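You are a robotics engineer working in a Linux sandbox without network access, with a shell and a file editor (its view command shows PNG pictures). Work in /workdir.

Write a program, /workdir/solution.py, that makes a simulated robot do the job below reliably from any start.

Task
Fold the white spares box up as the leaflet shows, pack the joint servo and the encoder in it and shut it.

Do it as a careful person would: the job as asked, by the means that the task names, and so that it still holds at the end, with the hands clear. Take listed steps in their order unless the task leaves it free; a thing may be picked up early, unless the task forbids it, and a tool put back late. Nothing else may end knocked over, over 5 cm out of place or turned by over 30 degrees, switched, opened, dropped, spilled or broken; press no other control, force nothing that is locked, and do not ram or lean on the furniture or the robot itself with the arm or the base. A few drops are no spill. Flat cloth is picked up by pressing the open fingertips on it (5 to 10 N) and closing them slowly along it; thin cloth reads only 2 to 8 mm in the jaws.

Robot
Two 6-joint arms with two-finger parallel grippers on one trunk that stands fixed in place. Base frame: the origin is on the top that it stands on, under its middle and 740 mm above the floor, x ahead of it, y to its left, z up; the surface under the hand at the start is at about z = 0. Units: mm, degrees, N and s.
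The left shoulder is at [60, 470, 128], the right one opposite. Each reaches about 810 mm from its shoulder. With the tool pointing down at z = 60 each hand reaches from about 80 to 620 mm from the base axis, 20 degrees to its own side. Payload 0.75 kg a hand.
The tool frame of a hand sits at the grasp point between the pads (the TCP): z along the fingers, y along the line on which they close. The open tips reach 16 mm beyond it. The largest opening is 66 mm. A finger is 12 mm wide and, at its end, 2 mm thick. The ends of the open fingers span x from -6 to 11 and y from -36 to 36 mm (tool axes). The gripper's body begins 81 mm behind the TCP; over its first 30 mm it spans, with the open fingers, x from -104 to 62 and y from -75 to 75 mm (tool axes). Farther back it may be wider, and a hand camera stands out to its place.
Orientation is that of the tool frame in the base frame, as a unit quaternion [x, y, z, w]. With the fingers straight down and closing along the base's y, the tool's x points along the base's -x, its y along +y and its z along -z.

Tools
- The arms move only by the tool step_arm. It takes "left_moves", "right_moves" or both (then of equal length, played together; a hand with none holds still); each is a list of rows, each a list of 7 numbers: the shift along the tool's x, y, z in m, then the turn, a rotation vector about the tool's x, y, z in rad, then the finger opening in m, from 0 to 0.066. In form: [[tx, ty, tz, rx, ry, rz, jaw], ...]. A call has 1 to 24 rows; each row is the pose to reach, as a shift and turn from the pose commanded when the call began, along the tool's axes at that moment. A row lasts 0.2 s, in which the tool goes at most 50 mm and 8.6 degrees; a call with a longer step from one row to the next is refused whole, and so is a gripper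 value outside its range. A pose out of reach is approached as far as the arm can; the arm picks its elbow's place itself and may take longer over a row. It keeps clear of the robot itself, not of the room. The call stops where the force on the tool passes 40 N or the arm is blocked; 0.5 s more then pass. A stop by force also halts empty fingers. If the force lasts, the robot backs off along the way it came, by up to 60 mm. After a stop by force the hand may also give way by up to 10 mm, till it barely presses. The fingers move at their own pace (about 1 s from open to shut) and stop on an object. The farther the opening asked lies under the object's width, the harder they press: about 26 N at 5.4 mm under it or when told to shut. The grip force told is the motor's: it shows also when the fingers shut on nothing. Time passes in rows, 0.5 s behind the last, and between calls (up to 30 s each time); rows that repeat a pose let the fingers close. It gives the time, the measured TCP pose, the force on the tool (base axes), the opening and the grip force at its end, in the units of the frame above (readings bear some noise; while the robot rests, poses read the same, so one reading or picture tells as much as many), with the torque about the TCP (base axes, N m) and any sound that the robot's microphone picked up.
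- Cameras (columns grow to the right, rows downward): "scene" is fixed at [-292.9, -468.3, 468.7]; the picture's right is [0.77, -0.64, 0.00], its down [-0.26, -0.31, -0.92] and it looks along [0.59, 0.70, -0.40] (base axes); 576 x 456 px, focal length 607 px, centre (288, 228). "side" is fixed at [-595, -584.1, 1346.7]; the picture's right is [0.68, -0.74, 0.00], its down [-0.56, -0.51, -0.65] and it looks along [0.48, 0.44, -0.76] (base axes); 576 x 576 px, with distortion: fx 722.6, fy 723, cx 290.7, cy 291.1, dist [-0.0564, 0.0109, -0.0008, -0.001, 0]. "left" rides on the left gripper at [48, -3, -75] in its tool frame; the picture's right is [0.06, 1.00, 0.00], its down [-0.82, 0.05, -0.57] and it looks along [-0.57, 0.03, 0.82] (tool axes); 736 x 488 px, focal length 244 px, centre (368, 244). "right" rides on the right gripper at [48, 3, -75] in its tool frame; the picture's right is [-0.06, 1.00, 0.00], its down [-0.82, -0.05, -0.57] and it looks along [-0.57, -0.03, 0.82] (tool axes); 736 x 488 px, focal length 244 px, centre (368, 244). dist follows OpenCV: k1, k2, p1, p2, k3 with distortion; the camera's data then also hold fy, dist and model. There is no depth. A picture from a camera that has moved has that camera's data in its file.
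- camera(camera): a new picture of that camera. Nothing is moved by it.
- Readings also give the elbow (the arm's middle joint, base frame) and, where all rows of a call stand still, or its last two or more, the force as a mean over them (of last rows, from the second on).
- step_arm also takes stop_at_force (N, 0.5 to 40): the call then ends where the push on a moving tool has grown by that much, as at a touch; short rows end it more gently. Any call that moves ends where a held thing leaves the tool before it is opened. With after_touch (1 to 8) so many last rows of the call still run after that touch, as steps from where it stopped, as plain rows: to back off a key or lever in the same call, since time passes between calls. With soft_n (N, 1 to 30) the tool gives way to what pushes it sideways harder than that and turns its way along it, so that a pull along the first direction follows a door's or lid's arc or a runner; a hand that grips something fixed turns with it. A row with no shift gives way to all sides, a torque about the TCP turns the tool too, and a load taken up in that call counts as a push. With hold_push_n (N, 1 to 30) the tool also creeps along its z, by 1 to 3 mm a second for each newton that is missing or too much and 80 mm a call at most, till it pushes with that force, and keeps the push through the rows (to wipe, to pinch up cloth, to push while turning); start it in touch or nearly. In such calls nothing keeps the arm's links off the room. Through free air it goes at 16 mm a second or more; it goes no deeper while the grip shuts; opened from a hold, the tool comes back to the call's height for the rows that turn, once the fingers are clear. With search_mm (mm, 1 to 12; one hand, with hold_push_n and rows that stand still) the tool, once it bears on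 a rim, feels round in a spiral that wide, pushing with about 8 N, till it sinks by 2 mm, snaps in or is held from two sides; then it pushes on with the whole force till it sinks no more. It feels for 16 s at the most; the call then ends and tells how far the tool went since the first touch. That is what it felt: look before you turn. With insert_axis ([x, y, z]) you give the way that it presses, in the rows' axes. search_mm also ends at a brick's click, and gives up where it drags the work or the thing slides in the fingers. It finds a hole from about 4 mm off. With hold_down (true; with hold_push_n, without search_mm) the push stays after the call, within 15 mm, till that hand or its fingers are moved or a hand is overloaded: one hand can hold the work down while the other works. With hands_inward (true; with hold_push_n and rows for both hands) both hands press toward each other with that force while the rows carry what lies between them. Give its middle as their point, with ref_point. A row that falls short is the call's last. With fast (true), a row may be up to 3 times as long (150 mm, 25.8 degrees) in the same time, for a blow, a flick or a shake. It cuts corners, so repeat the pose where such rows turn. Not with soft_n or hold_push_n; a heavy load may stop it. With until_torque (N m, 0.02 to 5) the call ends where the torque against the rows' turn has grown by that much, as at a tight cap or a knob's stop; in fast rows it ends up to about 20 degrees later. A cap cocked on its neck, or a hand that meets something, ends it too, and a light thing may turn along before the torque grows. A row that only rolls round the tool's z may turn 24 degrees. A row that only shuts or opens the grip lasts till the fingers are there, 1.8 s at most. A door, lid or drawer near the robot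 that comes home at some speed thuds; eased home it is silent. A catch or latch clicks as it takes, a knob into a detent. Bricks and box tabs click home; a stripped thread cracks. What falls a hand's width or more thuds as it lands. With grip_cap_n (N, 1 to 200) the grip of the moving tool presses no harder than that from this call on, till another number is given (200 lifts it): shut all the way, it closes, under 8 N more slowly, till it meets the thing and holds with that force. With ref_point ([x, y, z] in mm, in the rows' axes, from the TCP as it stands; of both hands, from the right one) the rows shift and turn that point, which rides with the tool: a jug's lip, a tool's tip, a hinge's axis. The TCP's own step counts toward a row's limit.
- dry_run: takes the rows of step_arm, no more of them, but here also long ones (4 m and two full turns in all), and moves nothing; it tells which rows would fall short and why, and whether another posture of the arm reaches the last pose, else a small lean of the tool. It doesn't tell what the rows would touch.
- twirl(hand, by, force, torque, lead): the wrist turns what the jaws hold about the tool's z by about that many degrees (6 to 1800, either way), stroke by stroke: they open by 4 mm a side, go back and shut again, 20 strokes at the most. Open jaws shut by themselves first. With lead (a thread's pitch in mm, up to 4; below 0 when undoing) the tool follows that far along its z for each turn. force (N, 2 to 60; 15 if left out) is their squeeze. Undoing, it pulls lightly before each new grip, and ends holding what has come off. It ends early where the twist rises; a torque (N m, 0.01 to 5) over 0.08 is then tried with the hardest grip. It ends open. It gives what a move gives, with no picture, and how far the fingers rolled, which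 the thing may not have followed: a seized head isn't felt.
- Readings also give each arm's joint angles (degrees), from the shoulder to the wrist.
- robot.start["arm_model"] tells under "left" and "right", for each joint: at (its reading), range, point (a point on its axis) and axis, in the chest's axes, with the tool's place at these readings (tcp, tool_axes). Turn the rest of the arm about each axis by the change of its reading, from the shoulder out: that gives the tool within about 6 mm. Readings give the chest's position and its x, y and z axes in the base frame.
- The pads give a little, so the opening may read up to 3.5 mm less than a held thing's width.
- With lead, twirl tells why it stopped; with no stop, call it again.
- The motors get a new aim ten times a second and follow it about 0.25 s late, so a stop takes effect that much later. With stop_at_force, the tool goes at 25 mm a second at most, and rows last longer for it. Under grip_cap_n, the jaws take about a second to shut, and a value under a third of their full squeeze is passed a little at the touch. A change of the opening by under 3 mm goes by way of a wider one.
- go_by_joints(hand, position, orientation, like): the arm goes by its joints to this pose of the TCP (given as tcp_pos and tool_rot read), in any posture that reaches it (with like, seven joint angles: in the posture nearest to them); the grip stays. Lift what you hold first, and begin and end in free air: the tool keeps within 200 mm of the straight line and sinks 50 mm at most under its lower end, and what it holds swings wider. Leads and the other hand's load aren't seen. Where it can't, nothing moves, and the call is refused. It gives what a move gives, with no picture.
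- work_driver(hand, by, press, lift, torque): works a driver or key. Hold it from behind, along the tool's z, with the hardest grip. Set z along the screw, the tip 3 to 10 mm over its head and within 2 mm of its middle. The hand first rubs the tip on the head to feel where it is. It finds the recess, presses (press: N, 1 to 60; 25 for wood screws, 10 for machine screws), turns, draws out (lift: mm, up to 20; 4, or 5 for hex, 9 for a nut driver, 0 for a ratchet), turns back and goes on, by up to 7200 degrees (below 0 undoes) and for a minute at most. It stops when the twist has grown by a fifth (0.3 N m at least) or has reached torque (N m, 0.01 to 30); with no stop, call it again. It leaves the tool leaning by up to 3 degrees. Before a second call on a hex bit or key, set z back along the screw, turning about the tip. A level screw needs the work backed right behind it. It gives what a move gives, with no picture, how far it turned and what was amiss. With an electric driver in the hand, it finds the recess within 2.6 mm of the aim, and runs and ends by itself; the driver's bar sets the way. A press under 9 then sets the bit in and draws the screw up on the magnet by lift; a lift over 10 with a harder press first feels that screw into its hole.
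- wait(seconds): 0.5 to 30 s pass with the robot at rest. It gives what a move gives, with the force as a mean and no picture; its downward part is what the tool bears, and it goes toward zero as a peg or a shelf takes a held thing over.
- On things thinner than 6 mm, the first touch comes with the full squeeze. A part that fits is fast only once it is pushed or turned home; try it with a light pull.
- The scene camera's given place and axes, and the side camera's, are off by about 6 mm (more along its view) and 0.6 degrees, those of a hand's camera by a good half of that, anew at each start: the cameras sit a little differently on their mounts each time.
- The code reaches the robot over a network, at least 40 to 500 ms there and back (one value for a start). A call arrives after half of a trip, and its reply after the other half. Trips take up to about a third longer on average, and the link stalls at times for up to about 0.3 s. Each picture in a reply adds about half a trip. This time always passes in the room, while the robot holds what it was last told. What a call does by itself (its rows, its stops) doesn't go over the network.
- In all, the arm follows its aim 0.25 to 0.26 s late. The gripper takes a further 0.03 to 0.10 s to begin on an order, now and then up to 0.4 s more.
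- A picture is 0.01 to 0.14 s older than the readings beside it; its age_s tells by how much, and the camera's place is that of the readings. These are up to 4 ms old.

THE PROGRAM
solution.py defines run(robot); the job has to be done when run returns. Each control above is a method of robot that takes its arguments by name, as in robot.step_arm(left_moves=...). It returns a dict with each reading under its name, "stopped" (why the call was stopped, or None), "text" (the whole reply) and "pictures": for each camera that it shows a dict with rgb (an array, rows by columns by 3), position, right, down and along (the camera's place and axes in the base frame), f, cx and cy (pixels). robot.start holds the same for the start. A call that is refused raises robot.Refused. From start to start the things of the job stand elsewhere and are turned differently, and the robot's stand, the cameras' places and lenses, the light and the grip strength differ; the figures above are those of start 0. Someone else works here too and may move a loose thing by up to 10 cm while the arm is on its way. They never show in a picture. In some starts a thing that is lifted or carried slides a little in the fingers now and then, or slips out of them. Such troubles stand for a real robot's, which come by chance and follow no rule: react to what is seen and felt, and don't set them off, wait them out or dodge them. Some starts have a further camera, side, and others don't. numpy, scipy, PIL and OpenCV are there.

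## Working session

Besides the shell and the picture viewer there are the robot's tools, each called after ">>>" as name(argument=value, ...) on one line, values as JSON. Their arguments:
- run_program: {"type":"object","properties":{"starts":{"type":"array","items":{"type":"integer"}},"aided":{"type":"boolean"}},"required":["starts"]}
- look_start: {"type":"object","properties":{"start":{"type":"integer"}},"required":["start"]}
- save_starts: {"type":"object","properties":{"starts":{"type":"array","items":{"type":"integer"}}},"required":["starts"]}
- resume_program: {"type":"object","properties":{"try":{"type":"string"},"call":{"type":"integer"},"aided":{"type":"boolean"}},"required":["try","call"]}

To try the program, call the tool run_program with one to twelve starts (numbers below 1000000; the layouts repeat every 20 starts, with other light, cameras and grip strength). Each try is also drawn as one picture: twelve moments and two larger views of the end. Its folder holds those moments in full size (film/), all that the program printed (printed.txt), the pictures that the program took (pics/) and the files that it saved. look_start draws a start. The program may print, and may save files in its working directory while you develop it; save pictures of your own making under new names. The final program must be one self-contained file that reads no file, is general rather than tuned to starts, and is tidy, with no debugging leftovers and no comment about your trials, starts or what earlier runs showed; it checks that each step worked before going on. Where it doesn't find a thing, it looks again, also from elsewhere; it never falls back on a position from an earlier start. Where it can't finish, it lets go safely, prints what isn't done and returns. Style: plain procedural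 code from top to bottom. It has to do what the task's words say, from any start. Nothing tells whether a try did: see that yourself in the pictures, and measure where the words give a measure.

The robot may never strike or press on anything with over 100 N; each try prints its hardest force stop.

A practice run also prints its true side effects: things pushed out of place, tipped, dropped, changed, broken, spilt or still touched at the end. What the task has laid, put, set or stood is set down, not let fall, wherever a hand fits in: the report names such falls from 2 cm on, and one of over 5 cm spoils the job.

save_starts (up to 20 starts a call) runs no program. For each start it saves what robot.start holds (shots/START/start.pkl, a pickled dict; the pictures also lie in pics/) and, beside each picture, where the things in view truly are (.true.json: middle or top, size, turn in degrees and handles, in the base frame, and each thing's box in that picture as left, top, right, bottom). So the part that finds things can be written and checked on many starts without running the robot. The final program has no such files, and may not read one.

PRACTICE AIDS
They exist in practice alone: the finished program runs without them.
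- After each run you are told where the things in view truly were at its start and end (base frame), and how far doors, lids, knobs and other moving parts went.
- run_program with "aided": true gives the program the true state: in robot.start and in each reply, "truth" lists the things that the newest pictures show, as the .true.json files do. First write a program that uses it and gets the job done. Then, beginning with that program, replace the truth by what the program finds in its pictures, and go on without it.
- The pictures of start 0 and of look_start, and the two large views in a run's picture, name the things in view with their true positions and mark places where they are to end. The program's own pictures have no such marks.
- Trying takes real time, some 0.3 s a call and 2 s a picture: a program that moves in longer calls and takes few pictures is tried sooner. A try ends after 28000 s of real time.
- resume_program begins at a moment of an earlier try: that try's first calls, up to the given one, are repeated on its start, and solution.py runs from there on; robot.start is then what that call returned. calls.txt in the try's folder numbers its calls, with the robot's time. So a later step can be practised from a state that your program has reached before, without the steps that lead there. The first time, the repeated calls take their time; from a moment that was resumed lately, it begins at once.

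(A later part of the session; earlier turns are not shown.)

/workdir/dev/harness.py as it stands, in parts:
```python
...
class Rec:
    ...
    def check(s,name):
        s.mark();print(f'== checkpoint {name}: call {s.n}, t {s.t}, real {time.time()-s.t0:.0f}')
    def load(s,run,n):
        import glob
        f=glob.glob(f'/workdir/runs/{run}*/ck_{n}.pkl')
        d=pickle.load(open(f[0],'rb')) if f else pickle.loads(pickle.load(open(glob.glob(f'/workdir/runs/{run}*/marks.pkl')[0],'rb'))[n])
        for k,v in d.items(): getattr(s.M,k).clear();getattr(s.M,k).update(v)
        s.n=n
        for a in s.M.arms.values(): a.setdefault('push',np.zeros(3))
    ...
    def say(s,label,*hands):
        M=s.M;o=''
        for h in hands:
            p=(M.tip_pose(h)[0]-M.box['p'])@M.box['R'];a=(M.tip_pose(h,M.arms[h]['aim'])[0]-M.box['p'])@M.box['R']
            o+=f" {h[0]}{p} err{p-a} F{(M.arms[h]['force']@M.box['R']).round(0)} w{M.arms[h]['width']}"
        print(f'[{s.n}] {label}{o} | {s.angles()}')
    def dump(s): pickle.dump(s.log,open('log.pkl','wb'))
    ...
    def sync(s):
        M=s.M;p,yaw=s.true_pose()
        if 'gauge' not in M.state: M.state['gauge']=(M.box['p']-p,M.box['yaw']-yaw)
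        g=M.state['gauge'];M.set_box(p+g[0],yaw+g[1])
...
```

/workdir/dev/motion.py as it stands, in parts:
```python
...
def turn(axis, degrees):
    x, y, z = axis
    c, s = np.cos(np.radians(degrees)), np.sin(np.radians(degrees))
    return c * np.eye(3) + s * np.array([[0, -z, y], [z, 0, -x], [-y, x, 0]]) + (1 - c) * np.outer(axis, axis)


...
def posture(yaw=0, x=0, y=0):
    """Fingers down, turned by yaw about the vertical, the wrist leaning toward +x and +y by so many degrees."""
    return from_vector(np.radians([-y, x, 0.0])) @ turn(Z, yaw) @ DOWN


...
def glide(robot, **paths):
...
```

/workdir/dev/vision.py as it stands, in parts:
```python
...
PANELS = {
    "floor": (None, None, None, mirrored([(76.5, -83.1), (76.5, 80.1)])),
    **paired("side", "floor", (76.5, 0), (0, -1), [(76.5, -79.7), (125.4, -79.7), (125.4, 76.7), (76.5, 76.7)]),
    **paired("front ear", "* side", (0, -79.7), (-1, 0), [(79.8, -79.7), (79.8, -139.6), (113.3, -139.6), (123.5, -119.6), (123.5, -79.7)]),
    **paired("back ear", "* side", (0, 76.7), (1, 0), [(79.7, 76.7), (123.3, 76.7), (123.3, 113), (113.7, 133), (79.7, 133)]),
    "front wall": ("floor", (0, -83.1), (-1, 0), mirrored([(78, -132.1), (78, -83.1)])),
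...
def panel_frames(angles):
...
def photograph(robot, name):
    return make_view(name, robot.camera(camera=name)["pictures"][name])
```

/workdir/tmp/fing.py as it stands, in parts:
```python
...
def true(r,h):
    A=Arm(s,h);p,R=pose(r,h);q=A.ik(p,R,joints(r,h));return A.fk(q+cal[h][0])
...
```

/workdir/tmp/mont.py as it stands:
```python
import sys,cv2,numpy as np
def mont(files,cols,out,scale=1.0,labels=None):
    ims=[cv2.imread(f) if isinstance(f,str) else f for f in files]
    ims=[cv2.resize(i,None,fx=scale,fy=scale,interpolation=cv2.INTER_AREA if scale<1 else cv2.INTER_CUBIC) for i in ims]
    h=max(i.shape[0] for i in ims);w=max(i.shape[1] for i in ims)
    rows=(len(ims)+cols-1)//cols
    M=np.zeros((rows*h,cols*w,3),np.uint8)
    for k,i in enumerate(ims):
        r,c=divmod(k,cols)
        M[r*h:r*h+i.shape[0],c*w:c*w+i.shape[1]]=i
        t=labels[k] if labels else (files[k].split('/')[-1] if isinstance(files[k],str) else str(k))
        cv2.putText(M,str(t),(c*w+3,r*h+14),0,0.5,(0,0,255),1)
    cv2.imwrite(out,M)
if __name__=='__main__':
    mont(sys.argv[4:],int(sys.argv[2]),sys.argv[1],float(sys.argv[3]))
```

>>> resume_program(try="054_start11", call=176, aided=true)

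```text
start 11: the program ran to its end; ended at 544 s after 33 calls; force stops 0; side effects: spares box flap is still touched; picture: runs/055_start11/film.png
truly, at the start (base frame, mm): white spares box middle [225.0, 24.0, 2.0], turned 18.0 degrees; joint servo middle [158.0, -214.0, 10.0], turned -31.0 degrees; white spares box inside top [225.0, 25.0, 3.0], turned 18.0 degrees; encoder middle [461.0, -129.0, 10.0], turned -26.0 degrees; white spares box right side middle [322.0, 55.0, 2.0], turned to -0.0 degrees (shut 90.0, open 0.0); white spares box right front ear middle [354.0, -48.0, 2.0], turned to -0.0 degrees (shut 90.0, open 0.0); white spares box right back ear middle [289.0, 155.0, 2.0], turned to 0.0 degrees (shut 90.0, open 0.0); white spares box front wall middle [258.0, -77.0, 2.0], turned to -0.0 degrees (shut 90.0, open 0.0); white spares box wall top middle [266.0, -104.0, 2.0], turned to -0.0 degrees (shut 90.0, open 0.0); white spares box back wall middle [193.0, 125.0, 2.0], turned to -0.0 degrees (shut 90.0, open 0.0); white spares box inner wall middle [275.0, -130.0, 2.0], turned to 0.0 degrees (shut 90.0, open 0.0); leaflet middle [607.0, 26.0, 133.0], turned -90.0 degrees; red patch lead middle [317.0, -291.0, 3.0]; white spares box left side middle [129.0, -7.0, 2.0], turned to -0.0 degrees (shut 90.0, open 0.0); white spares box right lid wing middle [248.0, 252.0, 2.0], turned to 0.0 degrees (shut 90.0, open 0.0); white spares box left front ear middle [162.0, -109.0, 2.0], turned to -0.0 degrees (shut 90.0, open 0.0)
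truly, at the end (base frame, mm): white spares box middle [215.0, 13.0, 2.0], turned 7.0 degrees; joint servo middle [158.0, -214.0, 10.0], turned -31.0 degrees; white spares box inside top [215.0, 15.0, 3.0], turned 7.0 degrees; encoder middle [461.0, -129.0, 10.0], turned -26.0 degrees; white spares box wall top middle [225.0, -65.0, 51.0], turned to 85.4 degrees (shut 90.0, open 0.0); white spares box lid middle [205.0, 97.0, 114.0], turned to 54.7 degrees (shut 90.0, open 0.0); white spares box lid flap middle [207.0, 80.0, 204.0], turned to -42.8 degrees (shut 90.0, open 0.0); white spares box front wall middle [225.0, -68.0, 26.0], turned to 89.4 degrees (shut 90.0, open 0.0); white spares box inner wall middle [224.0, -61.0, 27.0], turned to 93.7 degrees (shut 90.0, open 0.0); white spares box right front ear middle [272.0, -59.0, 26.0], turned to 89.6 degrees (shut 90.0, open 0.0); white spares box left front ear middle [177.0, -71.0, 26.0], turned to 89.6 degrees (shut 90.0, open 0.0); white spares box right lid wing middle [279.0, 87.0, 111.0], turned to 88.2 degrees (shut 90.0, open 0.0); white spares box left lid wing middle [135.0, 70.0, 111.0], turned to 88.7 degrees (shut 90.0, open 0.0); white spares box right side middle [291.0, 22.0, 26.0], turned to 89.2 degrees (shut 90.0, open 0.0); white spares box left side middle [139.0, 4.0, 26.0], turned to 89.2 degrees (shut 90.0, open 0.0); white spares box back wall middle [204.0, 108.0, 22.0], turned to 54.5 degrees (shut 90.0, open 0.0)
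truly, parts that move: white spares box right side turns from 90 (shut) to 0 (open) degrees: -0 at the start, -0 to 89.2 on the way, 89.2 at the end; white spares box right front ear turns from 90 (shut) to 0 (open) degrees: -0 at the start, -0 to 90.6 on the way, 89.6 at the end; white spares box right back ear turns from 90 (shut) to 0 (open) degrees: 0 at the start, 0 to 90.3 on the way, 90.3 at the end; white spares box front wall turns from 90 (shut) to 0 (open) degrees: -0 at the start, -0 to 90.3 on the way, 89.4 at the end; white spares box wall top turns from 90 (shut) to 0 (open) degrees: -0 at the start, -0 to 85.6 on the way, 85.4 at the end; white spares box back wall turns from 90 (shut) to 0 (open) degrees: -0 at the start, -0 to 90.5 on the way, 54.5 at the end; white spares box inner wall turns from 90 (shut) to 0 (open) degrees: 0 at the start, 0 to 93.7 on the way, 93.7 at the end; white spares box left side turns from 90 (shut) to 0 (open) degrees: -0 at the start, -0 to 89.2 on the way, 89.2 at the end
err[0.4 0.6 1.3] F[ 0. -1.  0.] w0.0 | box[209, 40, 2],7,t0 LID=6 BW=57
[188] (80, 0) l[  0.4 132.1 128.9] err[ 0.4 -0.  -1.4] F[-1.  3. -3.] w61.7 r[  0.6 -86.4  36.3] err[0.4 0.6 1.3] F[-1. -1. -0.] w0.0 | box[209, 40, 2],7,t0 LID=8 BW=74
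[189] (90, 8) l[  0.2  96.6 102.9] err[ 0.2  0.5 -1.3] F[-2.  3. -3.] w61.7 r[  0.6 -86.4  36.4] err[0.4 0.6 1.4] F[ 0. -1. -1.] w0.0 | box[209, 40, 2],7,t0 LID=10 BW=88 RBE=89 LBE=89
[190] (90, 25) l[ 1.5 80.5 90.3] err[ 1.5 -1.   1.5] F[ 1. -2.  1.] w61.7 r[  0.7 -86.4  36.4] err[0.5 0.6 1.4] F[ 0. -2. -1.] w0.0 | box[209, 40, 2],7,t0 LID=23 BW=90
[191] (90, 42) l[ 0.9 71.6 77.4] err[0.9 0.  1.3] F[2. 2. 0.] w61.8 r[  0.7 -86.5  36.4] err[0.5 0.5 1.4] F[-1. -1. -0.] w0.0 | box[209, 40, 2],7,t0 LID=38
[192] (90, 55) l[ 1.8 63.8 72.4] err[ 1.8 -0.1  3.3] F[-1.  7.  2.] w62.1 r[  1.8 -87.3  36.4] err[ 1.6 -0.3  1.4] F[ 1. -1. -0.] w0.0 | box[210, 39, 2],7,t0 LID=48
[193] (90, 69) l[ 3.6 57.2 68.8] err[ 3.6 -0.1 10.2] F[-3. 18. 14.] w61.0 r[  5.1 -90.5  35.7] err[ 4.9 -3.5  0.7] F[  1. -11.   2.] w0.0 | box[213, 36, 1],7,t0 LID=53
== checkpoint lowered: call 193, t 514.5, real 98
[197] -95 r[  0.3 -93.2  59.1] err[0.3 1.8 3.1] F[-1. -4. -1.] w0.0 l[ 2.9 55.6 65.9] err[ 2.9 -1.8  7.3] F[-1.  8.  6.] w61.7 | box[212, 35, 2],7,t0 LID=57 FL=-58
[198] -85 r[  0.3 -82.9  58.1] err[0.3 2.1 2.1] F[-1. -6. -3.] w0.0 l[ 2.9 55.4 66. ] err[ 2.9 -2.   7.4] F[-1.  6.  6.] w61.6 | box[212, 35, 2],7,t0 FL=-74
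[199] -76 r[  0.6 -73.3  58.9] err[0.6 2.7 2.9] F[-0. -3. -1.] w0.0 l[ 2.7 55.1 66.1] err[ 2.7 -2.3  7.5] F[-0.  6.  6.] w61.6 | box[212, 35, 2],7,t0 FL=-87
[200] -70 r[  0.9 -66.   61.2] err[0.9 4.  5.2] F[2. 2. 2.] w0.0 l[ 2.6 55.  65.8] err[ 2.6 -2.4  7.2] F[1. 4. 3.] w62.2 | box[212, 35, 2],7,t0 FL=-88
[201] 74 l[ 2.1 53.5 59.4] err[ 2.1 -2.1  5.2] F[0. 8. 8.] w61.1 | box[212, 35, 2],7,t0 LID=64 FL=-68
[202] 80 l[ 2.9 52.  58.8] err[ 2.9 -1.9 10.2] F[ 0. 11. 17.] w61.1 | box[213, 34, 1],7,t0
[203] off r[   0.  -109.7   89.7] err[ 0.   0.3 -0.3] F[ 3.  4. -2.] w0.0 | box[213, 34, 2],7,t0 FL=-46 LID=72
[204] 86 l[-0.7 56.2 41.3] err[-0.7  2.  -4.7] F[-3.  5.  0.] w62.2 | box[211, 37, 2],7,t0 LID=89
[205] 90 l[-0.8 54.7 39.5] err[-0.8  0.9 -2.6] F[0. 3. 9.] w62.0 | box[211, 37, 2],7,t0 FL=-50
[206] 90 l[-0.6 54.7 39.2] err[-0.6  0.9 -2.9] F[ 1.  1. 15.] w62.8 | box[211, 36, 1],7,t0
[207] free l[ -0.3  79.1 148.6] err[-0.3  0.3  0. ] F[-2.  3. -4.] w61.8 | box[215, 13, 2],7,t0 LID=55 FL=-44 BW=54
[208] later | box[215, 13, 2],7,t0
```

```bash
cd /workdir; head -12 runs/055*/printed.txt | cut -c1-200; ls runs/055*/pics; python tmp/mont.py tmp/m.png 2 1.0 runs/055*/pics/*.png
```

```text
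[178] astride l[ -0.3 180.3 192.8] err[-0.3 -0.5 -0.8] F[-2.  3. -3.] w65.9 | box[209, 41, 2],7,t0 FL=-5 IW=94 FW=89 WT=86 RFE=90 LFE=90 RS=89 LS=89 LID=5 RBE=86 LBE=86 RW=88
[179] grip l[  0.  180.1 193.1] err[ 0.  -0.8 -0.5] F[ 1. -2.  0.] w2.2 | box[209, 41, 2],7,t0 FL=-1 BW=58
[180] 25 l[  0.2 199.1 180.6] err[ 0.2 -1.4  0.4] F[ 0. -1.  0.] w2.2 | box[209, 41, 2],7,t0 FL=22 LID=8
[181] 55 l[  0.7 220.9 158.1] err[ 0.7 -0.9  0.8] F[-3.  2.  0.] w2.0 | box[209, 41, 2],7,t0 FL=52 RBE=85 LBE=85
[182] 85 l[  0.6 229.2 139.4] err[ 0.6 -0.6  0.4] F[ 1. -0.  1.] w2.0 | box[209, 41, 1],7,t0 FL=83 LW=89
[183] rest l[ 18.  230.5 219.4] err[-0.1 -1.6 -0.6] F[-1.  0. -3.] w30.3 | box[209, 41, 2],7,t0 FL=42 BW=37
[185] stop r[  0.3 -87.2  35.8] err[ 0.3 -0.2  0.8] F[-3. -3. -1.] w0.0 | box[209, 41, 2],7,t0 LID=4
== checkpoint flap: call 185, t 497.7, real 62
[186] behind l[ -1.5 259.5  75.7] err[-1.5 -1.2 -0.5] F[-3. -1. -2.] w61.7 | box[209, 41, 2],7,t0
[187] (60, 0) l[ -0.4 194.2 132.4] err[-0.4 -0.2 -0.2] F[1. 1. 0.] w61.7 r[  0.6 -86.4  36.3] err[0.4 0.6 1.3] F[ 0. -1.  0.] w0.0 | box[209, 40, 2],7,t0 LID=6 BW=57
[188] (80, 0) l[  0.4 132.1 128.9] err[ 0.4 -0.  -1.4] F[-1.  3. -3.] w61.7 r[  0.6 -86.4  36.3] err[0.4 0.6 1.3] F[-1. -1. -0.] w0.0 | box[209, 40, 2],7,t0 LID=8 BW=74
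[189] (90, 8) l[  0.2  96.6 102.9] err[ 0.2  0.5 -1.3] F[-2.  3. -3.] w61.7 r[  0.6 -86.4  36.4] err[0.4 0.6 1.4] F[ 0. -1. -1.] w0.0 | box[209, 40, 2],7,t0 LID=10 BW=88 RBE=89 LBE=89
249_scene.json
249_scene.png
250_right.json
250_right.png
265_scene.json
265_scene.png
```

View /workdir/tmp/m.png

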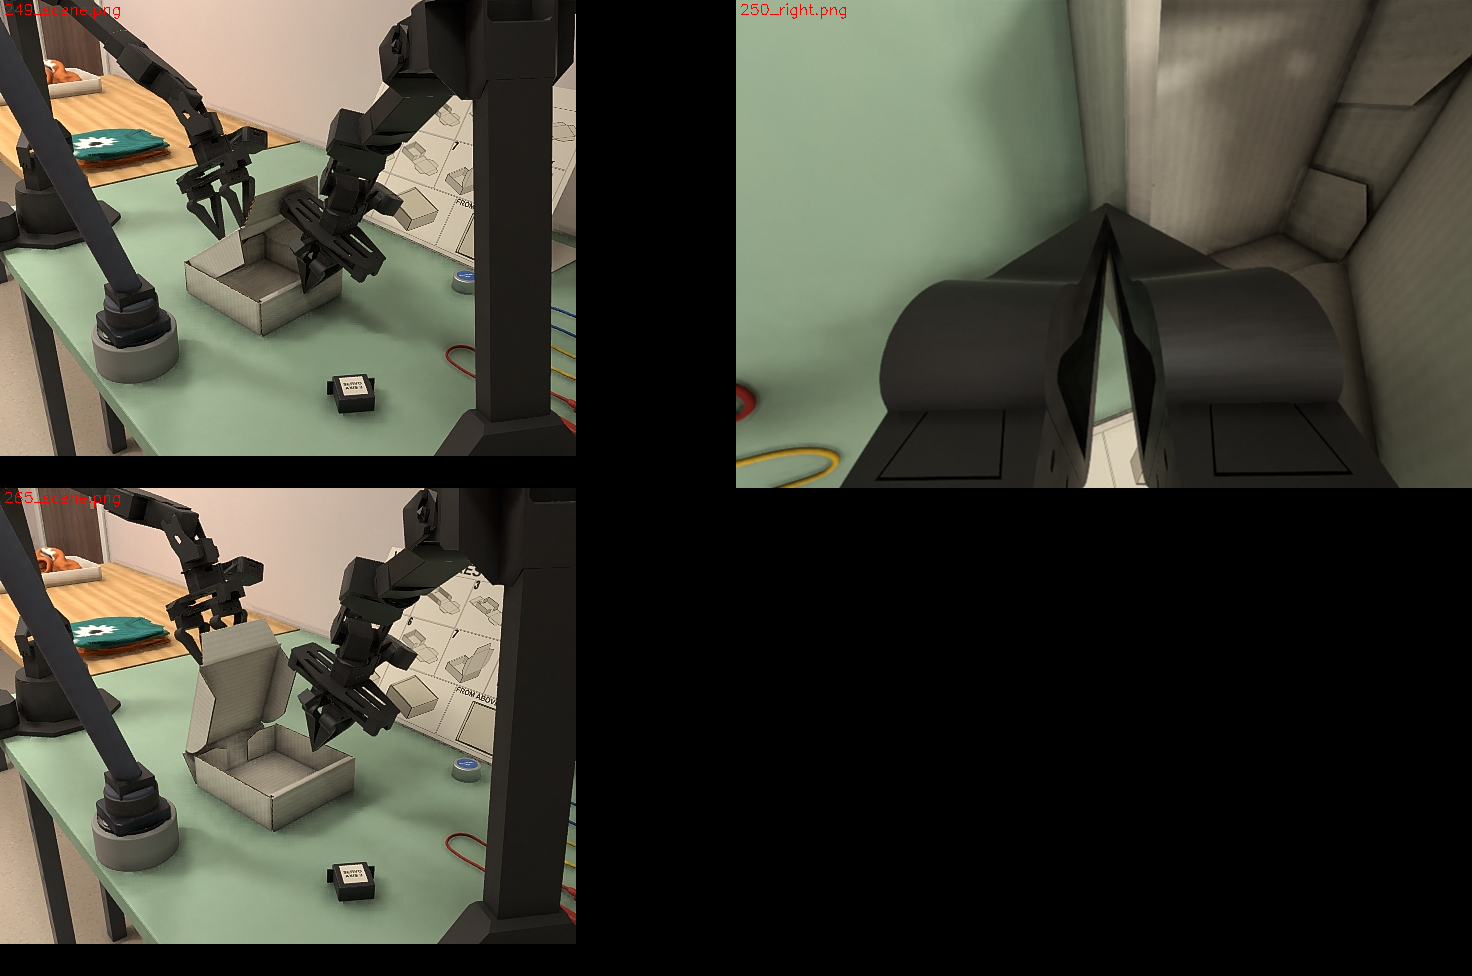

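```bash
cd /workdir
cat > solution.py <<'E'
import sys; sys.path.insert(0,'/workdir/dev')
import task as M
from task import *
from harness import Rec
def run(robot):
    robot=Rec(robot,M); robot.load('055',185); robot.sync()
    def S(y,z,lean,speed=60,push=(0,0,0)): return at(0,y,z,posture(0,0,-lean),0,speed,0,push)
    def B(bw,lid,d,lean,side=20,off=3.5,speed=70,push=(0,0,0),jaw=62):
        R,t=panel_frames({'back wall':bw,'lid':lid})['lid']
        return at(*(R@[0,128.8+d,1.5-off]+t),turn(X,-lean)@turn(Y,side)@DOWN,jaw,speed,-jaw/2,push)
    glide(robot,left=[B(50,0,235,35,speed=150),B(33,0,200,40,off=25,speed=150),B(40,0,135,45,off=28)],right=[S(-92,35,20),S(-87,32,48)]);robot.say('behind','left')
    glide(robot,left=[B(*a) for a in ((60,0,130,45,20),(80,0,105,45,10),(90,8,75,42,0),(90,25,62,38,0))])
    for bw,lid,d,lean,side in ((90,42,55,34,0),(90,55,55,30,0),(90,70,55,28,0)):
        glide(robot,left=[B(bw,lid,d,lean,side,2)]);robot.say(str((bw,lid)),'left','right')
    robot.check('lowered')
    photograph(robot,'scene')
    glide(robot,right=[S(-120,40,48),S(-120,56,20)])
    for y in (-95,-85,-76,-70):
        glide(robot,right=[S(y,56,20,30,(0,3,0))]);robot.say(str(y),'right','left')
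    for lid,f in ((74,3),(80,6)):
        glide(robot,left=[B(90,lid,55,28,0,speed=20,push=(0,-3,-f))]);robot.say(str(lid),'left')
    glide(robot,right=[S(-85,60,20),S(-110,90,20)]);robot.say('off','right')
    for lid,f in ((86,8),(90,12),(90,18)):
        glide(robot,left=[B(90,lid,55,22,0,speed=20,push=(0,-3,-f))]);robot.say(str(lid),'left')
    photograph(robot,'scene')
    glide(robot,left=[B(90,90,55,22,0,speed=20),B(90,90,50,22,0,off=10,speed=20)]);robot.say('eased','left')
    glide(robot,left=[B(90,90,30,22,0,off=110)]);robot.say('free','left')
    robot.wait(seconds=5);robot.say('later')
    photograph(robot,'scene')
    robot.dump()
E
```

```text
(no output)
```

>>> resume_program(try="055_start11", call=185, aided=true)

```text
start 11: the program ran to its end; ended at 542 s after 22 calls; force stops 0; side effects: none; picture: runs/056_start11/film.png
truly, at the start (base frame, mm): white spares box middle [225.0, 24.0, 2.0], turned 18.0 degrees; joint servo middle [158.0, -214.0, 10.0], turned -31.0 degrees; white spares box inside top [225.0, 25.0, 3.0], turned 18.0 degrees; encoder middle [461.0, -129.0, 10.0], turned -26.0 degrees; white spares box right side middle [322.0, 55.0, 2.0], turned to -0.0 degrees (shut 90.0, open 0.0); white spares box right front ear middle [354.0, -48.0, 2.0], turned to -0.0 degrees (shut 90.0, open 0.0); white spares box right back ear middle [289.0, 155.0, 2.0], turned to 0.0 degrees (shut 90.0, open 0.0); white spares box front wall middle [258.0, -77.0, 2.0], turned to -0.0 degrees (shut 90.0, open 0.0); white spares box wall top middle [266.0, -104.0, 2.0], turned to -0.0 degrees (shut 90.0, open 0.0); white spares box back wall middle [193.0, 125.0, 2.0], turned to -0.0 degrees (shut 90.0, open 0.0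); white spares box inner wall middle [275.0, -130.0, 2.0], turned to 0.0 degrees (shut 90.0, open 0.0); leaflet middle [607.0, 26.0, 133.0], turned -90.0 degrees; red patch lead middle [317.0, -291.0, 3.0]; white spares box left side middle [129.0, -7.0, 2.0], turned to -0.0 degrees (shut 90.0, open 0.0); white spares box right lid wing middle [248.0, 252.0, 2.0], turned to 0.0 degrees (shut 90.0, open 0.0); white spares box left front ear middle [162.0, -109.0, 2.0], turned to -0.0 degrees (shut 90.0, open 0.0)
truly, at the end (base frame, mm): white spares box middle [215.0, 4.0, 2.0], turned 7.0 degrees; joint servo middle [158.0, -214.0, 10.0], turned -31.0 degrees; white spares box inside top [214.0, 6.0, 3.0], turned 7.0 degrees; encoder middle [461.0, -129.0, 10.0], turned -26.0 degrees; white spares box wall top middle [224.0, -74.0, 51.0], turned to 85.6 degrees (shut 90.0, open 0.0); white spares box lid middle [203.0, 98.0, 115.0], turned to 51.2 degrees (shut 90.0, open 0.0); white spares box lid flap middle [208.0, 63.0, 198.0], turned to 49.7 degrees (shut 90.0, open 0.0); white spares box inner wall middle [224.0, -70.0, 27.0], turned to 93.6 degrees (shut 90.0, open 0.0); white spares box front wall middle [225.0, -77.0, 26.0], turned to 89.4 degrees (shut 90.0, open 0.0); white spares box left front ear middle [177.0, -79.0, 27.0], turned to 89.6 degrees (shut 90.0, open 0.0); white spares box right lid wing middle [278.0, 88.0, 114.0], turned to 88.2 degrees (shut 90.0, open 0.0); white spares box left lid wing middle [134.0, 70.0, 114.0], turned to 88.7 degrees (shut 90.0, open 0.0); white spares box right side middle [291.0, 14.0, 26.0], turned to 89.0 degrees (shut 90.0, open 0.0); white spares box left side middle [138.0, -5.0, 26.0], turned to 89.0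 degrees (shut 90.0, open 0.0); white spares box back wall middle [203.0, 100.0, 21.0], turned to 51.9 degrees (shut 90.0, open 0.0); white spares box right back ear middle [254.0, 90.0, 26.0], turned to 86.4 degrees (shut 90.0, open 0.0)
truly, parts that move: white spares box right side turns from 90 (shut) to 0 (open) degrees: -0 at the start, -0 to 89 on the way, 89 at the end; white spares box right front ear turns from 90 (shut) to 0 (open) degrees: -0 at the start, -0 to -0 on the way, -0 at the end; white spares box right back ear turns from 90 (shut) to 0 (open) degrees: 0 at the start, 0 to 90.4 on the way, 86.4 at the end; white spares box front wall turns from 90 (shut) to 0 (open) degrees: -0 at the start, -0 to 89.4 on the way, 89.4 at the end; white spares box wall top turns from 90 (shut) to 0 (open) degrees: -0 at the start, -0 to 85.6 on the way, 85.6 at the end; white spares box back wall turns from 90 (shut) to 0 (open) degrees: -0 at the start, -0 to 90.5 on the way, 51.9 at the end; white spares box inner wall turns from 90 (shut) to 0 (open) degrees: 0 at the start, 0 to 93.6 on the way, 93.6 at the end; white spares box left side turns from 90 (shut) to 0 (open) degrees: -0 at the start, -0 to 89 on the way, 89 at the end
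[186] behind l[ -0.8 259.3  76.2] err[-0.8 -1.4 -0. ] F[-2. -0. -1.] w61.9 | box[209, 41, 2],7,t0 FW=89 WT=86 IW=94 LFE=90 FL=42 LID=4 RW=88 RS=89 LS=89 LW=89 BW=37 RBE=84
[188] (90, 42) l[ 0.5 69.6 76.6] err[ 0.5 -0.9  1.5] F[0. 2. 2.] w61.8 r[ -1.1 -87.9  30.5] err[-1.1 -0.9 -1.5] F[ 2. -1. -2.] w0.1 | box[209, 38, 2],7,t0 LID=38 BW=90 RBE=90 LBE=90
[189] (90, 55) l[ 1.3 62.3 68.7] err[ 1.3 -0.7  0.8] F[ 1.  2. -0.] w62.0 r[ -0.9 -87.9  30.6] err[-0.9 -0.9 -1.4] F[ 1. -0. -2.] w0.1 | box[210, 38, 2],6,t0 LID=51
[190] (90, 70) l[ 1.4 55.7 57.9] err[ 1.4 -0.8  1.5] F[0. 2. 1.] w62.0 r[ -0.9 -87.9  30.7] err[-0.9 -0.9 -1.3] F[ 2.  1. -1.] w0.1 | box[210, 38, 2],6,t0 LID=66
== checkpoint lowered: call 190, t 510.9, real 27
[193] -95 r[  1.8 -96.4  53.7] err[ 1.8 -1.4 -2.3] F[ 1. -6. -2.] w0.1 l[ 2.1 54.7 61.4] err[ 2.1 -1.8  5.1] F[0. 8. 7.] w61.2 | box[211, 36, 2],7,t0 FL=67 LID=61
[194] -85 r[  1.2 -85.5  54.9] err[ 1.2 -0.5 -1.1] F[-1. -5. -3.] w0.1 l[ 2.  54.5 63.1] err[ 2.  -2.   6.7] F[-1.  7.  7.] w61.6 | box[211, 34, 2],7,t0 FL=87 LID=59
[195] -76 r[  0.9 -75.5  56.2] err[0.9 0.5 0.2] F[ 2.  1. -1.] w0.1 l[ 2.1 54.4 63.2] err[ 2.1 -2.1  6.8] F[-0.  5.  5.] w62.0 | box[211, 34, 2],7,t0 FL=102
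[196] -70 r[ -0.5 -68.9  58.3] err[-0.5  1.1  2.3] F[-2. -6. -2.] w0.1 l[ 2.  54.3 63.2] err[ 2.  -2.2  6.8] F[-0.  5.  6.] w61.9 | box[211, 34, 2],6,t0 FL=111
[197] 74 l[ 2.4 51.7 60.5] err[ 2.4 -3.8  6.3] F[0. 7. 9.] w61.8 | box[211, 33, 1],7,t0 FL=114 LID=62
[198] 80 l[ 2.7 49.7 60.2] err[ 2.7 -4.2 11.6] F[ 0. 10. 17.] w61.3 | box[212, 32, 1],7,t0 FL=118
[199] off r[   1.1 -110.3   90.3] err[ 1.1 -0.3  0.3] F[-1. -1. -2.] w0.1 | box[212, 32, 2],7,t0 FL=65 LID=73
[200] 86 l[ 0.3 54.6 43.9] err[ 0.3  0.3 -2. ] F[-0.  4.  2.] w62.8 | box[211, 33, 2],7,t0 BW=88 FL=45 LID=86
[201] 90 l[ 0.6 52.6 42.1] err[ 0.6 -1.3 -0. ] F[-2.  3.  8.] w62.8 | box[211, 33, 2],7,t0 BW=90 FL=35
[202] 90 l[ 0.6 53.2 41.9] err[ 0.6 -0.6 -0.2] F[-1.  1. 14.] w63.6 | box[211, 33, 1],7,t0 FL=31
[204] eased l[ 0.1 57.  49.7] err[ 0.1 -1.9  1.1] F[-0.  0. -0.] w62.0 | box[211, 33, 2],7,t0 BW=86 FL=50 LID=81
[205] free l[  0.3  78.3 149. ] err[ 0.3 -0.5  0.5] F[-1.  2. -2.] w62.0 | box[215, 4, 2],7,t0 LID=51 BW=52 RBE=86
[206] later | box[215, 4, 2],7,t0
```

```bash
cd /workdir
cat > solution.py <<'E'
import sys; sys.path.insert(0,'/workdir/dev')
import task as M
from task import *
from harness import Rec
def run(robot):
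    robot=Rec(robot,M); robot.load('056',188); robot.sync()
    def S(y,z,lean,speed=60,push=(0,0,0)): return at(0,y,z,posture(0,0,-lean),0,speed,0,push)
    def A(e,push=(0,0,0),speed=40,y=80.6,z=42): return at(0,y,z,posture(0,0,e+8),58,speed,29,push)
    def T(e,f,off=2.5,push=0,s=24,speed=30):
        R,t=panel_frames({'back wall':90,'lid':90-e,'lid flap':f})['lid flap']
        return at(*(R@[0,281.7+s,1.5-off]+t),posture(0,0,-48),0,speed,0,push*np.array([0,1,0]))
    glide(robot,left=[A(35,y=86,z=48),A(22)]);robot.say('lowered','left','right');robot.sync()
    glide(robot,right=[S(-125,40,48),S(-125,120,48,100),T(22,40,12)]);robot.say('over','right')
    for f,p in ((52,1),(65,2),(80,3),(95,4),(104,5)):
        glide(robot,right=[T(22,f,push=p)],left=[A(22,(0,-p,0))]);robot.say(str(f),'right','left')
    robot.check('flap in')
    for e,f in ((17,104),(12,101),(9,97)):
        glide(robot,right=[T(e,f,push=5,s=min(24,24+(e-12)*2.7))],left=[A(e,(0,-5,-2))]);robot.say(str(e),'right','left')
    photograph(robot,'scene')
    glide(robot,right=[S(-90,70,48)],left=[A(9,(0,-2,-2))]);robot.say('off','right','left')
    glide(robot,right=[S(-80,95,35),S(-55,85,25),S(-55,62,25,30)]);robot.say('on top','right')
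    for f in (0,5,10):
        glide(robot,right=[S(-55,52,25,20,(0,0,-f))],left=[A(3,(0,-3,0))]);robot.say(str(f),'right')
    glide(robot,left=[A(3,y=90,z=50),A(10,y=100,z=130,speed=100)]);robot.say('left off','right')
    glide(robot,right=[S(-55,52,25,20),S(-55,60,25,20)]);robot.say('eased','right')
    glide(robot,right=[S(-80,140,25,100)]);robot.say('free','right')
    robot.wait(seconds=5);robot.say('later')
    photograph(robot,'scene')
    robot.dump()
E
```

```text
(no output)
```

>>> resume_program(try="056_start11", call=188, aided=true)

```text
start 11: the program ran to its end; ended at 550 s after 21 calls; force stops 0; side effects: none; picture: runs/057_start11/film.png
truly, at the start (base frame, mm): white spares box middle [225.0, 24.0, 2.0], turned 18.0 degrees; joint servo middle [158.0, -214.0, 10.0], turned -31.0 degrees; white spares box inside top [225.0, 25.0, 3.0], turned 18.0 degrees; encoder middle [461.0, -129.0, 10.0], turned -26.0 degrees; white spares box right side middle [322.0, 55.0, 2.0], turned to -0.0 degrees (shut 90.0, open 0.0); white spares box right front ear middle [354.0, -48.0, 2.0], turned to -0.0 degrees (shut 90.0, open 0.0); white spares box right back ear middle [289.0, 155.0, 2.0], turned to 0.0 degrees (shut 90.0, open 0.0); white spares box front wall middle [258.0, -77.0, 2.0], turned to -0.0 degrees (shut 90.0, open 0.0); white spares box wall top middle [266.0, -104.0, 2.0], turned to -0.0 degrees (shut 90.0, open 0.0); white spares box back wall middle [193.0, 125.0, 2.0], turned to -0.0 degrees (shut 90.0, open 0.0); white spares box inner wall middle [275.0, -130.0, 2.0], turned to 0.0 degrees (shut 90.0, open 0.0); leaflet middle [607.0, 26.0, 133.0], turned -90.0 degrees; red patch lead middle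 [317.0, -291.0, 3.0]; white spares box left side middle [129.0, -7.0, 2.0], turned to -0.0 degrees (shut 90.0, open 0.0); white spares box right lid wing middle [248.0, 252.0, 2.0], turned to 0.0 degrees (shut 90.0, open 0.0); white spares box left front ear middle [162.0, -109.0, 2.0], turned to -0.0 degrees (shut 90.0, open 0.0)
truly, at the end (base frame, mm): white spares box middle [209.0, 25.0, 2.0], turned 7.0 degrees; joint servo middle [158.0, -214.0, 10.0], turned -31.0 degrees; white spares box inside top [209.0, 27.0, 3.0], turned 7.0 degrees; encoder middle [461.0, -129.0, 10.0], turned -26.0 degrees; white spares box wall top middle [219.0, -52.0, 51.0], turned to 85.6 degrees (shut 90.0, open 0.0); white spares box inner wall middle [219.0, -49.0, 27.0], turned to 93.6 degrees (shut 90.0, open 0.0); white spares box front wall middle [219.0, -56.0, 26.0], turned to 89.4 degrees (shut 90.0, open 0.0); white spares box back wall middle [199.0, 107.0, 26.0], turned to 87.5 degrees (shut 90.0, open 0.0); white spares box lid flap middle [218.0, -44.0, 25.0], turned to 85.2 degrees (shut 90.0, open 0.0); white spares box right front ear middle [266.0, -46.0, 26.0], turned to 89.6 degrees (shut 90.0, open 0.0); white spares box lid middle [208.0, 32.0, 48.0], turned to 94.5 degrees (shut 90.0, open 0.0); white spares box right back ear middle [248.0, 109.0, 26.0], turned to 89.5 degrees (shut 90.0, open 0.0); white spares box left front ear middle [172.0, -58.0, 26.0], turned to 89.6 degrees (shut 90.0, open 0.0); white spares box left back ear middle [150.0, 97.0, 26.0], turned to 89.5 degrees (shut 90.0, open 0.0); white spares box right lid wing middle [280.0, 39.0, 29.0], turned to 88.2 degrees (shut 90.0, open 0.0); white spares box right side middle [285.0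, 35.0, 26.0], turned to 89.6 degrees (shut 90.0, open 0.0)
truly, parts that move: white spares box right side turns from 90 (shut) to 0 (open) degrees: -0 at the start, -0 to 89.6 on the way, 89.6 at the end; white spares box right front ear turns from 90 (shut) to 0 (open) degrees: -0 at the start, -0 to 89.6 on the way, 89.6 at the end; white spares box right back ear turns from 90 (shut) to 0 (open) degrees: 0 at the start, 0 to 90.6 on the way, 89.5 at the end; white spares box front wall turns from 90 (shut) to 0 (open) degrees: -0 at the start, -0 to 89.4 on the way, 89.4 at the end; white spares box wall top turns from 90 (shut) to 0 (open) degrees: -0 at the start, -0 to 85.6 on the way, 85.6 at the end; white spares box back wall turns from 90 (shut) to 0 (open) degrees: -0 at the start, -0 to 90.5 on the way, 87.5 at the end; white spares box inner wall turns from 90 (shut) to 0 (open) degrees: 0 at the start, 0 to 93.6 on the way, 93.6 at the end; white spares box left side turns from 90 (shut) to 0 (open) degrees: -0 at the start, -0 to 89.6 on the way, 89.6 at the end
2] F[0. 2. 0.] w57.9 r[ -0.6 -85.2  30.7] err[-0.8 -1.2 -1.3] F[ 1.  0. -2.] w0.1 | box[209, 37, 2],7,t0 WT=86 FW=89 IW=94 BW=90 RFE=90 LFE=90 LID=68 FL=41 RBE=90 LBE=90 RW=88 LW=89
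[190] over r[ -1.5 -88.4 112.5] err[-1.5 -0.2  1. ] F[-2. -3. -1.] w0.1 | box[209, 36, 2],7,t0 RS=89
[191] 52 r[ -0.5 -83.7  98.4] err[-0.5  0.   0.7] F[-2. -3.  0.] w0.1 l[ 1.1 54.6 57.7] err[ 1.1 -0.9  1.2] F[ 0.  3. -0.] w58.3 | box[209, 36, 2],8,t0 FL=55
[192] 65 r[ -0.2 -80.3  95.6] err[-0.2  0.6  2.6] F[1. 0. 2.] w0.1 l[ 1.2 54.5 57.8] err[ 1.2 -1.   1.3] F[-2.  6. -2.] w58.5 | box[209, 35, 2],8,t0 FL=64
[193] 80 r[ -0.1 -76.7  90.4] err[-0.1 -0.2  2. ] F[-3. -6. -1.] w0.1 l[ 1.4 54.7 57.6] err[ 1.4 -0.7  1.1] F[-2.  7. -3.] w58.5 | box[209, 35, 2],7,t0 FL=77
[194] 95 r[  0.5 -69.1  89.5] err[0.5 2.  4.3] F[ 2. -2.  2.] w0.1 l[ 1.5 53.5 58.6] err[ 1.5 -2.   2.1] F[-1.  7.  1.] w58.7 | box[210, 33, 2],8,t0 FL=100 BW=88
[195] 104 r[  0.5 -64.5  90.3] err[0.5 3.  6.3] F[-0. -3.  2.] w0.1 l[ 1.6 53.  58.9] err[ 1.6 -2.5  2.4] F[-1.  7.  1.] w58.5 | box[210, 33, 2],8,t0 FL=112
== checkpoint flap in: call 195, t 522.0, real 33
[196] 17 r[ -1.8 -70.4  71.2] err[-1.8 -0.5  0.2] F[-3. -6. -2.] w0.1 l[ 1.8 50.2 55.6] err[ 1.8 -4.1  1.4] F[0. 2. 0.] w58.1 | box[210, 32, 2],7,t0 BW=90 LID=72
[197] 12 r[ -1.7 -70.4  61.1] err[-1.7  2.   3. ] F[ 2. -0.  1.] w0.1 l[ 0.9 48.8 54.9] err[ 0.9 -4.5  3. ] F[1. 2. 2.] w57.8 | box[209, 32, 2],8,t0 FL=114 LID=75
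[198] 9 r[ -0.8 -72.3  60.1] err[-0.8  1.6  1.8] F[ 3.  1. -1.] w0.1 l[ 1.5 46.9 54.3] err[ 1.5 -5.9  3.8] F[2. 3. 2.] w57.7 | box[210, 30, 2],7,t0 LID=77
[200] off r[ -0.1 -90.9  68.9] err[-0.1 -0.9 -1.1] F[ 1.  1. -2.] w0.1 l[ 1.2 47.  54.3] err[ 1.2 -5.9  3.8] F[ 2. -4.  4.] w57.8 | box[210, 30, 2],7,t0 FL=97
[201] on top r[ -0.  -53.8  62.7] err[-0.   1.2  0.7] F[-0.  2. -1.] w0.1 | box[210, 29, 2],8,t0 FL=90 BW=87 LID=88
[202] 0 r[ -0.3 -54.5  52.7] err[-0.3  0.5  0.7] F[-0. -0. -1.] w0.1 | box[210, 28, 2],8,t0 FL=87 LID=93
[203] 5 r[ -0.  -55.2  52.3] err[-0.  -0.2  0.3] F[2. 4. 2.] w0.1 | box[210, 28, 2],7,t0
[204] 10 r[ -1.6 -58.   48.6] err[-1.6 -3.  -3.4] F[-1. -0.  3.] w0.1 | box[209, 26, 2],7,t0
[205] left off r[ -2.  -58.3  47.7] err[-2.  -3.3 -4.3] F[-1. -0.  4.] w0.1 | box[209, 25, 2],7,t0 LS=90
[206] eased r[  0.8 -53.8  61.7] err[0.8 1.2 1.7] F[2. 4. 1.] w0.1 | box[209, 25, 2],7,t0 FL=85 LID=94
[207] free r[  0.4 -79.2 139.7] err[ 0.4  0.8 -0.3] F[1. 2. 0.] w0.1 | box[209, 25, 2],7,t0
[208] later | box[209, 25, 2],7,t0
```

```bash
cd /workdir
python tmp/mont.py tmp/m.png 2 1.2 runs/057*/pics/*.png
```

```text
(no output)
```

View /workdir/tmp/m.png

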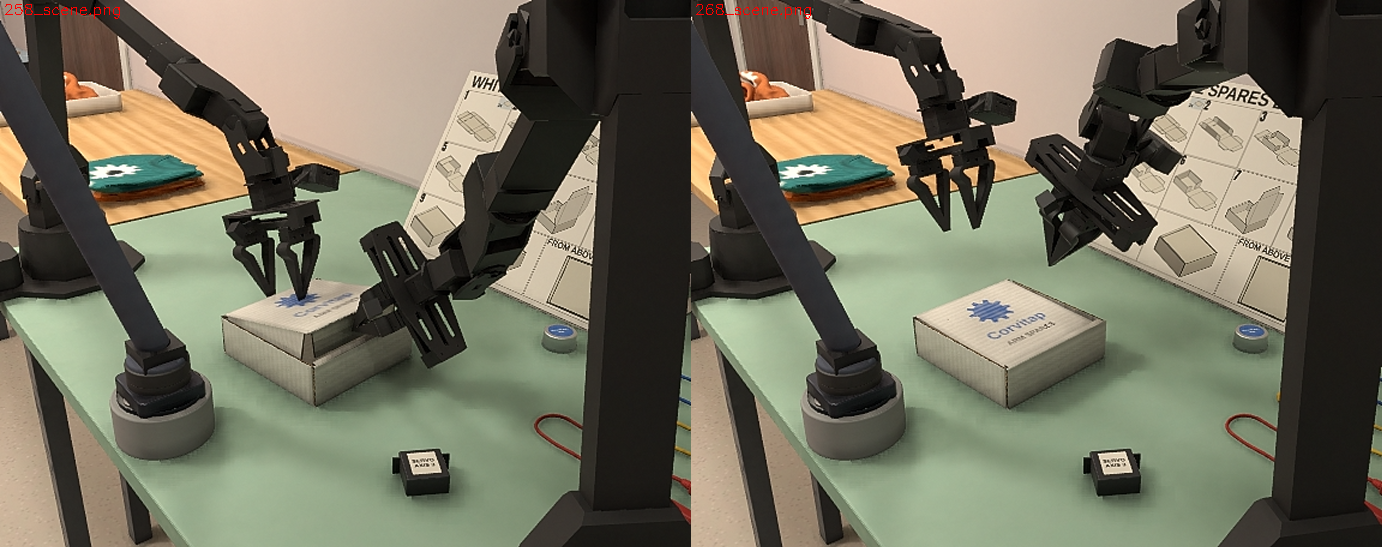

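```bash
cd /workdir/tmp; cat truths.py; ls ../shots/3 ../shots/3/pics; python - <<'E'
import json
t=json.load(open('/workdir/shots/3/pics/000_scene.true.json')) 
print(type(t)); 
for x in (t if isinstance(t,list) else t.get('things',t)):
    if 'spares box ' not in x['name']: print(x)
E
```

```text
import json,pickle,numpy as np
def load(i):
    T={}
    for c in ['scene','side','left','right']:
        try:
            for t in json.load(open(f'shots/{i}/pics/000_{c}.true.json'))['things']: T[t['name']]=t
        except FileNotFoundError: pass
    return T
if __name__=='__main__':
  names=set()
  for i in range(20):
    T=load(i);names|=set(T)
    d=pickle.load(open(f'shots/{i}/start.pkl','rb'))
    s=''
    for n in ['white spares box','joint servo','encoder','leaflet']:
        if n in T: s+=f"{n[-7:]} {T[n]['centre']} {T[n].get('yaw')} | "
    print(i,s,T['white spares box']['size'],d['left_tcp_pos'],d['right_tcp_pos'],list(d['pictures']))
  print(sorted(names))
  # hinge geometry in the box frame
  G={}
  for i in range(20):
    T=load(i);b=T['white spares box inside'];a=np.radians(b['yaw']);R=np.array([[np.cos(a),np.sin(a),0],[-np.sin(a),np.cos(a),0],[0,0,1]])
    o=np.array(b['top'])*[1,1,0]
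    for n,t in T.items():
        if 'pivot' in t:
            G.setdefault(n,[]).append(np.r_[R@(np.array(t['centre'])-o),R@(np.array(t['pivot'])-o),R@np.array(t['axis']),R@(np.array(t['handles'][0])-o) if 'handles' in t else [0,0,0],t['shut_open']])
  np.set_printoptions(precision=1,suppress=True,linewidth=200)
  for n,v in sorted(G.items()): print(n[17:].ljust(18),len(v),np.mean(v,0),np.std(v,0).max())
../shots/3:
pics
start.pkl

../shots/3/pics:
000_left.json
000_left.png
000_left.true.json
000_right.json
000_right.png
000_right.true.json
000_scene.json
000_scene.png
000_scene.true.json
000_side.json
000_side.png
000_side.true.json
<class 'dict'>
{'name': 'white spares box', 'centre': [189.0, 95.0, 2.0], 'size': [153.0, 163.0, 3.0], 'yaw': -21.0, 'tilt': 0, 'foot_top_z': [0.0, 3.0], 'box': [172, 251, 294, 319]}
{'name': 'joint servo', 'centre': [121.0, -183.0, 10.0], 'size': [54.0, 50.0, 20.0], 'yaw': -42.0, 'tilt': 0, 'foot_top_z': [0.0, 20.0], 'box': [292, 375, 339, 413]}
{'name': 'encoder', 'centre': [273.0, -154.0, 10.0], 'size': [42.0, 48.0, 20.0], 'yaw': 55.0, 'tilt': 0, 'foot_top_z': [0.0, 20.0], 'box': [368, 318, 405, 348]}
{'name': 'yellow patch lead', 'centre': [352.0, -291.0, 3.0], 'corners': [[337.0, -227.0, 2.0], [332.0, -368.0, 6.0], [372.0, -368.0, 6.0], [366.0, -227.0, 2.0]], 'top_z': 6.0, 'box': [460, 336, 521, 382]}
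{'name': 'leaflet', 'centre': [563.0, 121.0, 133.0], 'size': [420.0, 193.0, 265.0], 'yaw': -87.0, 'tilt': 0, 'foot_top_z': [0.0, 265.0], 'box': [276, 59, 518, 273]}
{'name': 'red patch lead', 'centre': [267.0, -291.0, 3.0], 'corners': [[253.0, -228.0, 2.0], [247.0, -368.0, 6.0], [287.0, -368.0, 6.0], [283.0, -226.0, 2.0]], 'top_z': 6.0, 'box': [418, 359, 511, 425]}
{'name': 'blue patch lead', 'centre': [437.0, -292.0, 3.0], 'corners': [[419.0, -231.0, 2.0], [417.0, -368.0, 6.0], [457.0, -368.0, 6.0], [449.0, -231.0, 2.0]], 'top_z': 6.0, 'box': [499, 316, 528, 341]}
{'name': 'yellow banana plug', 'centre': [332.0, -393.0, 6.0], 'size': [12.0, 12.0, 51.0], 'yaw': -70.0, 'tilt': 90, 'foot_top_z': [0.0, 12.0]}
{'name': 'yellow banana plug', 'centre': [372.0, -393.0, 6.0], 'size': [12.0, 12.0, 51.0], 'yaw': -93.0, 'tilt': 90, 'foot_top_z': [0.0, 12.0]}
{'name': 'red banana plug', 'centre': [287.0, -393.0, 6.0], 'size': [12.0, 12.0, 51.0], 'yaw': -100.0, 'tilt': 90, 'foot_top_z': [0.0, 12.0]}
```

```bash
cd /workdir; cat > tmp/lay.py <<'E'
import sys;sys.path[:0]=['/workdir/tmp','/workdir/dev']
from truths import load
from vision import *
from mont import mont
ims=[];crops=[]
for i in range(20):
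    T=load(i);im=np.full((400,330,3),255,np.uint8)
    def px(p): p=np.array(p,float)[...,:2];return np.stack([(p[...,0]+100)*.42,(540-p[...,1])*.42],-1).round().astype(np.int32)
    def rect(t,col):
        a=np.array([[1,1],[1,-1],[-1,-1],[-1,1]])*np.array(t['size'][:2])/2@turn(Z,t['yaw'])[:2,:2].T+t['centre'][:2];cv2.polylines(im,[px(a)],True,col,1)
    for p,yaw,col in((np.array([207,35]),0,(200,200,200)),(np.array(T['white spares box']['centre'][:2]),T['white spares box']['yaw'],(0,0,0))):
        for P in PANELS.values(): cv2.polylines(im,[px(np.array(P[3])@turn(Z,yaw)[:2,:2].T+p)],True,col,1)
    for n,t in T.items():
        if n in('joint servo','encoder'): rect(t,(0,0,255) if n[0]=='j' else (255,0,0))
        elif 'corners' in t: cv2.polylines(im,[px(t['corners'])],True,(0,150,255),1)
        elif 'spares' not in n and 'size' in t and 'yaw' in t and 'plug' not in n: rect(t,(0,160,0))
    for c,r in(((0,0),48),((60,470),75),((60,-470),75)): cv2.circle(im,tuple(map(int,px(c))),int(r*.42),(90,90,90),1)
    ims.append(im)
    for n in('joint servo','encoder'):
        for c in('right',):
            for t in json.load(open(f'shots/{i}/pics/000_{c}.true.json'))['things'] if (json:=__import__('json')) else 0:
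                if t['name']==n and 'box' in t:
                    a=cv2.imread(f'shots/{i}/pics/000_{c}.png');b=t['box'];cx,cy=(b[0]+b[2])//2,(b[1]+b[3])//2
                    crops.append(cv2.getRectSubPix(a,(90,90),(cx,cy)))
mont(ims,5,'tmp/m.png');mont(crops[:24],8,'tmp/m1.png',2)
print(sorted({n for i in range(20) for n in load(i) if 'spares' not in n}))
E
python tmp/lay.py
```

```text
['blue banana plug', 'blue patch lead', 'encoder', 'joint servo', 'leaflet', 'red banana plug', 'red patch lead', 'signal trainer', 'wiring chart', 'yellow banana plug', 'yellow patch lead']
```

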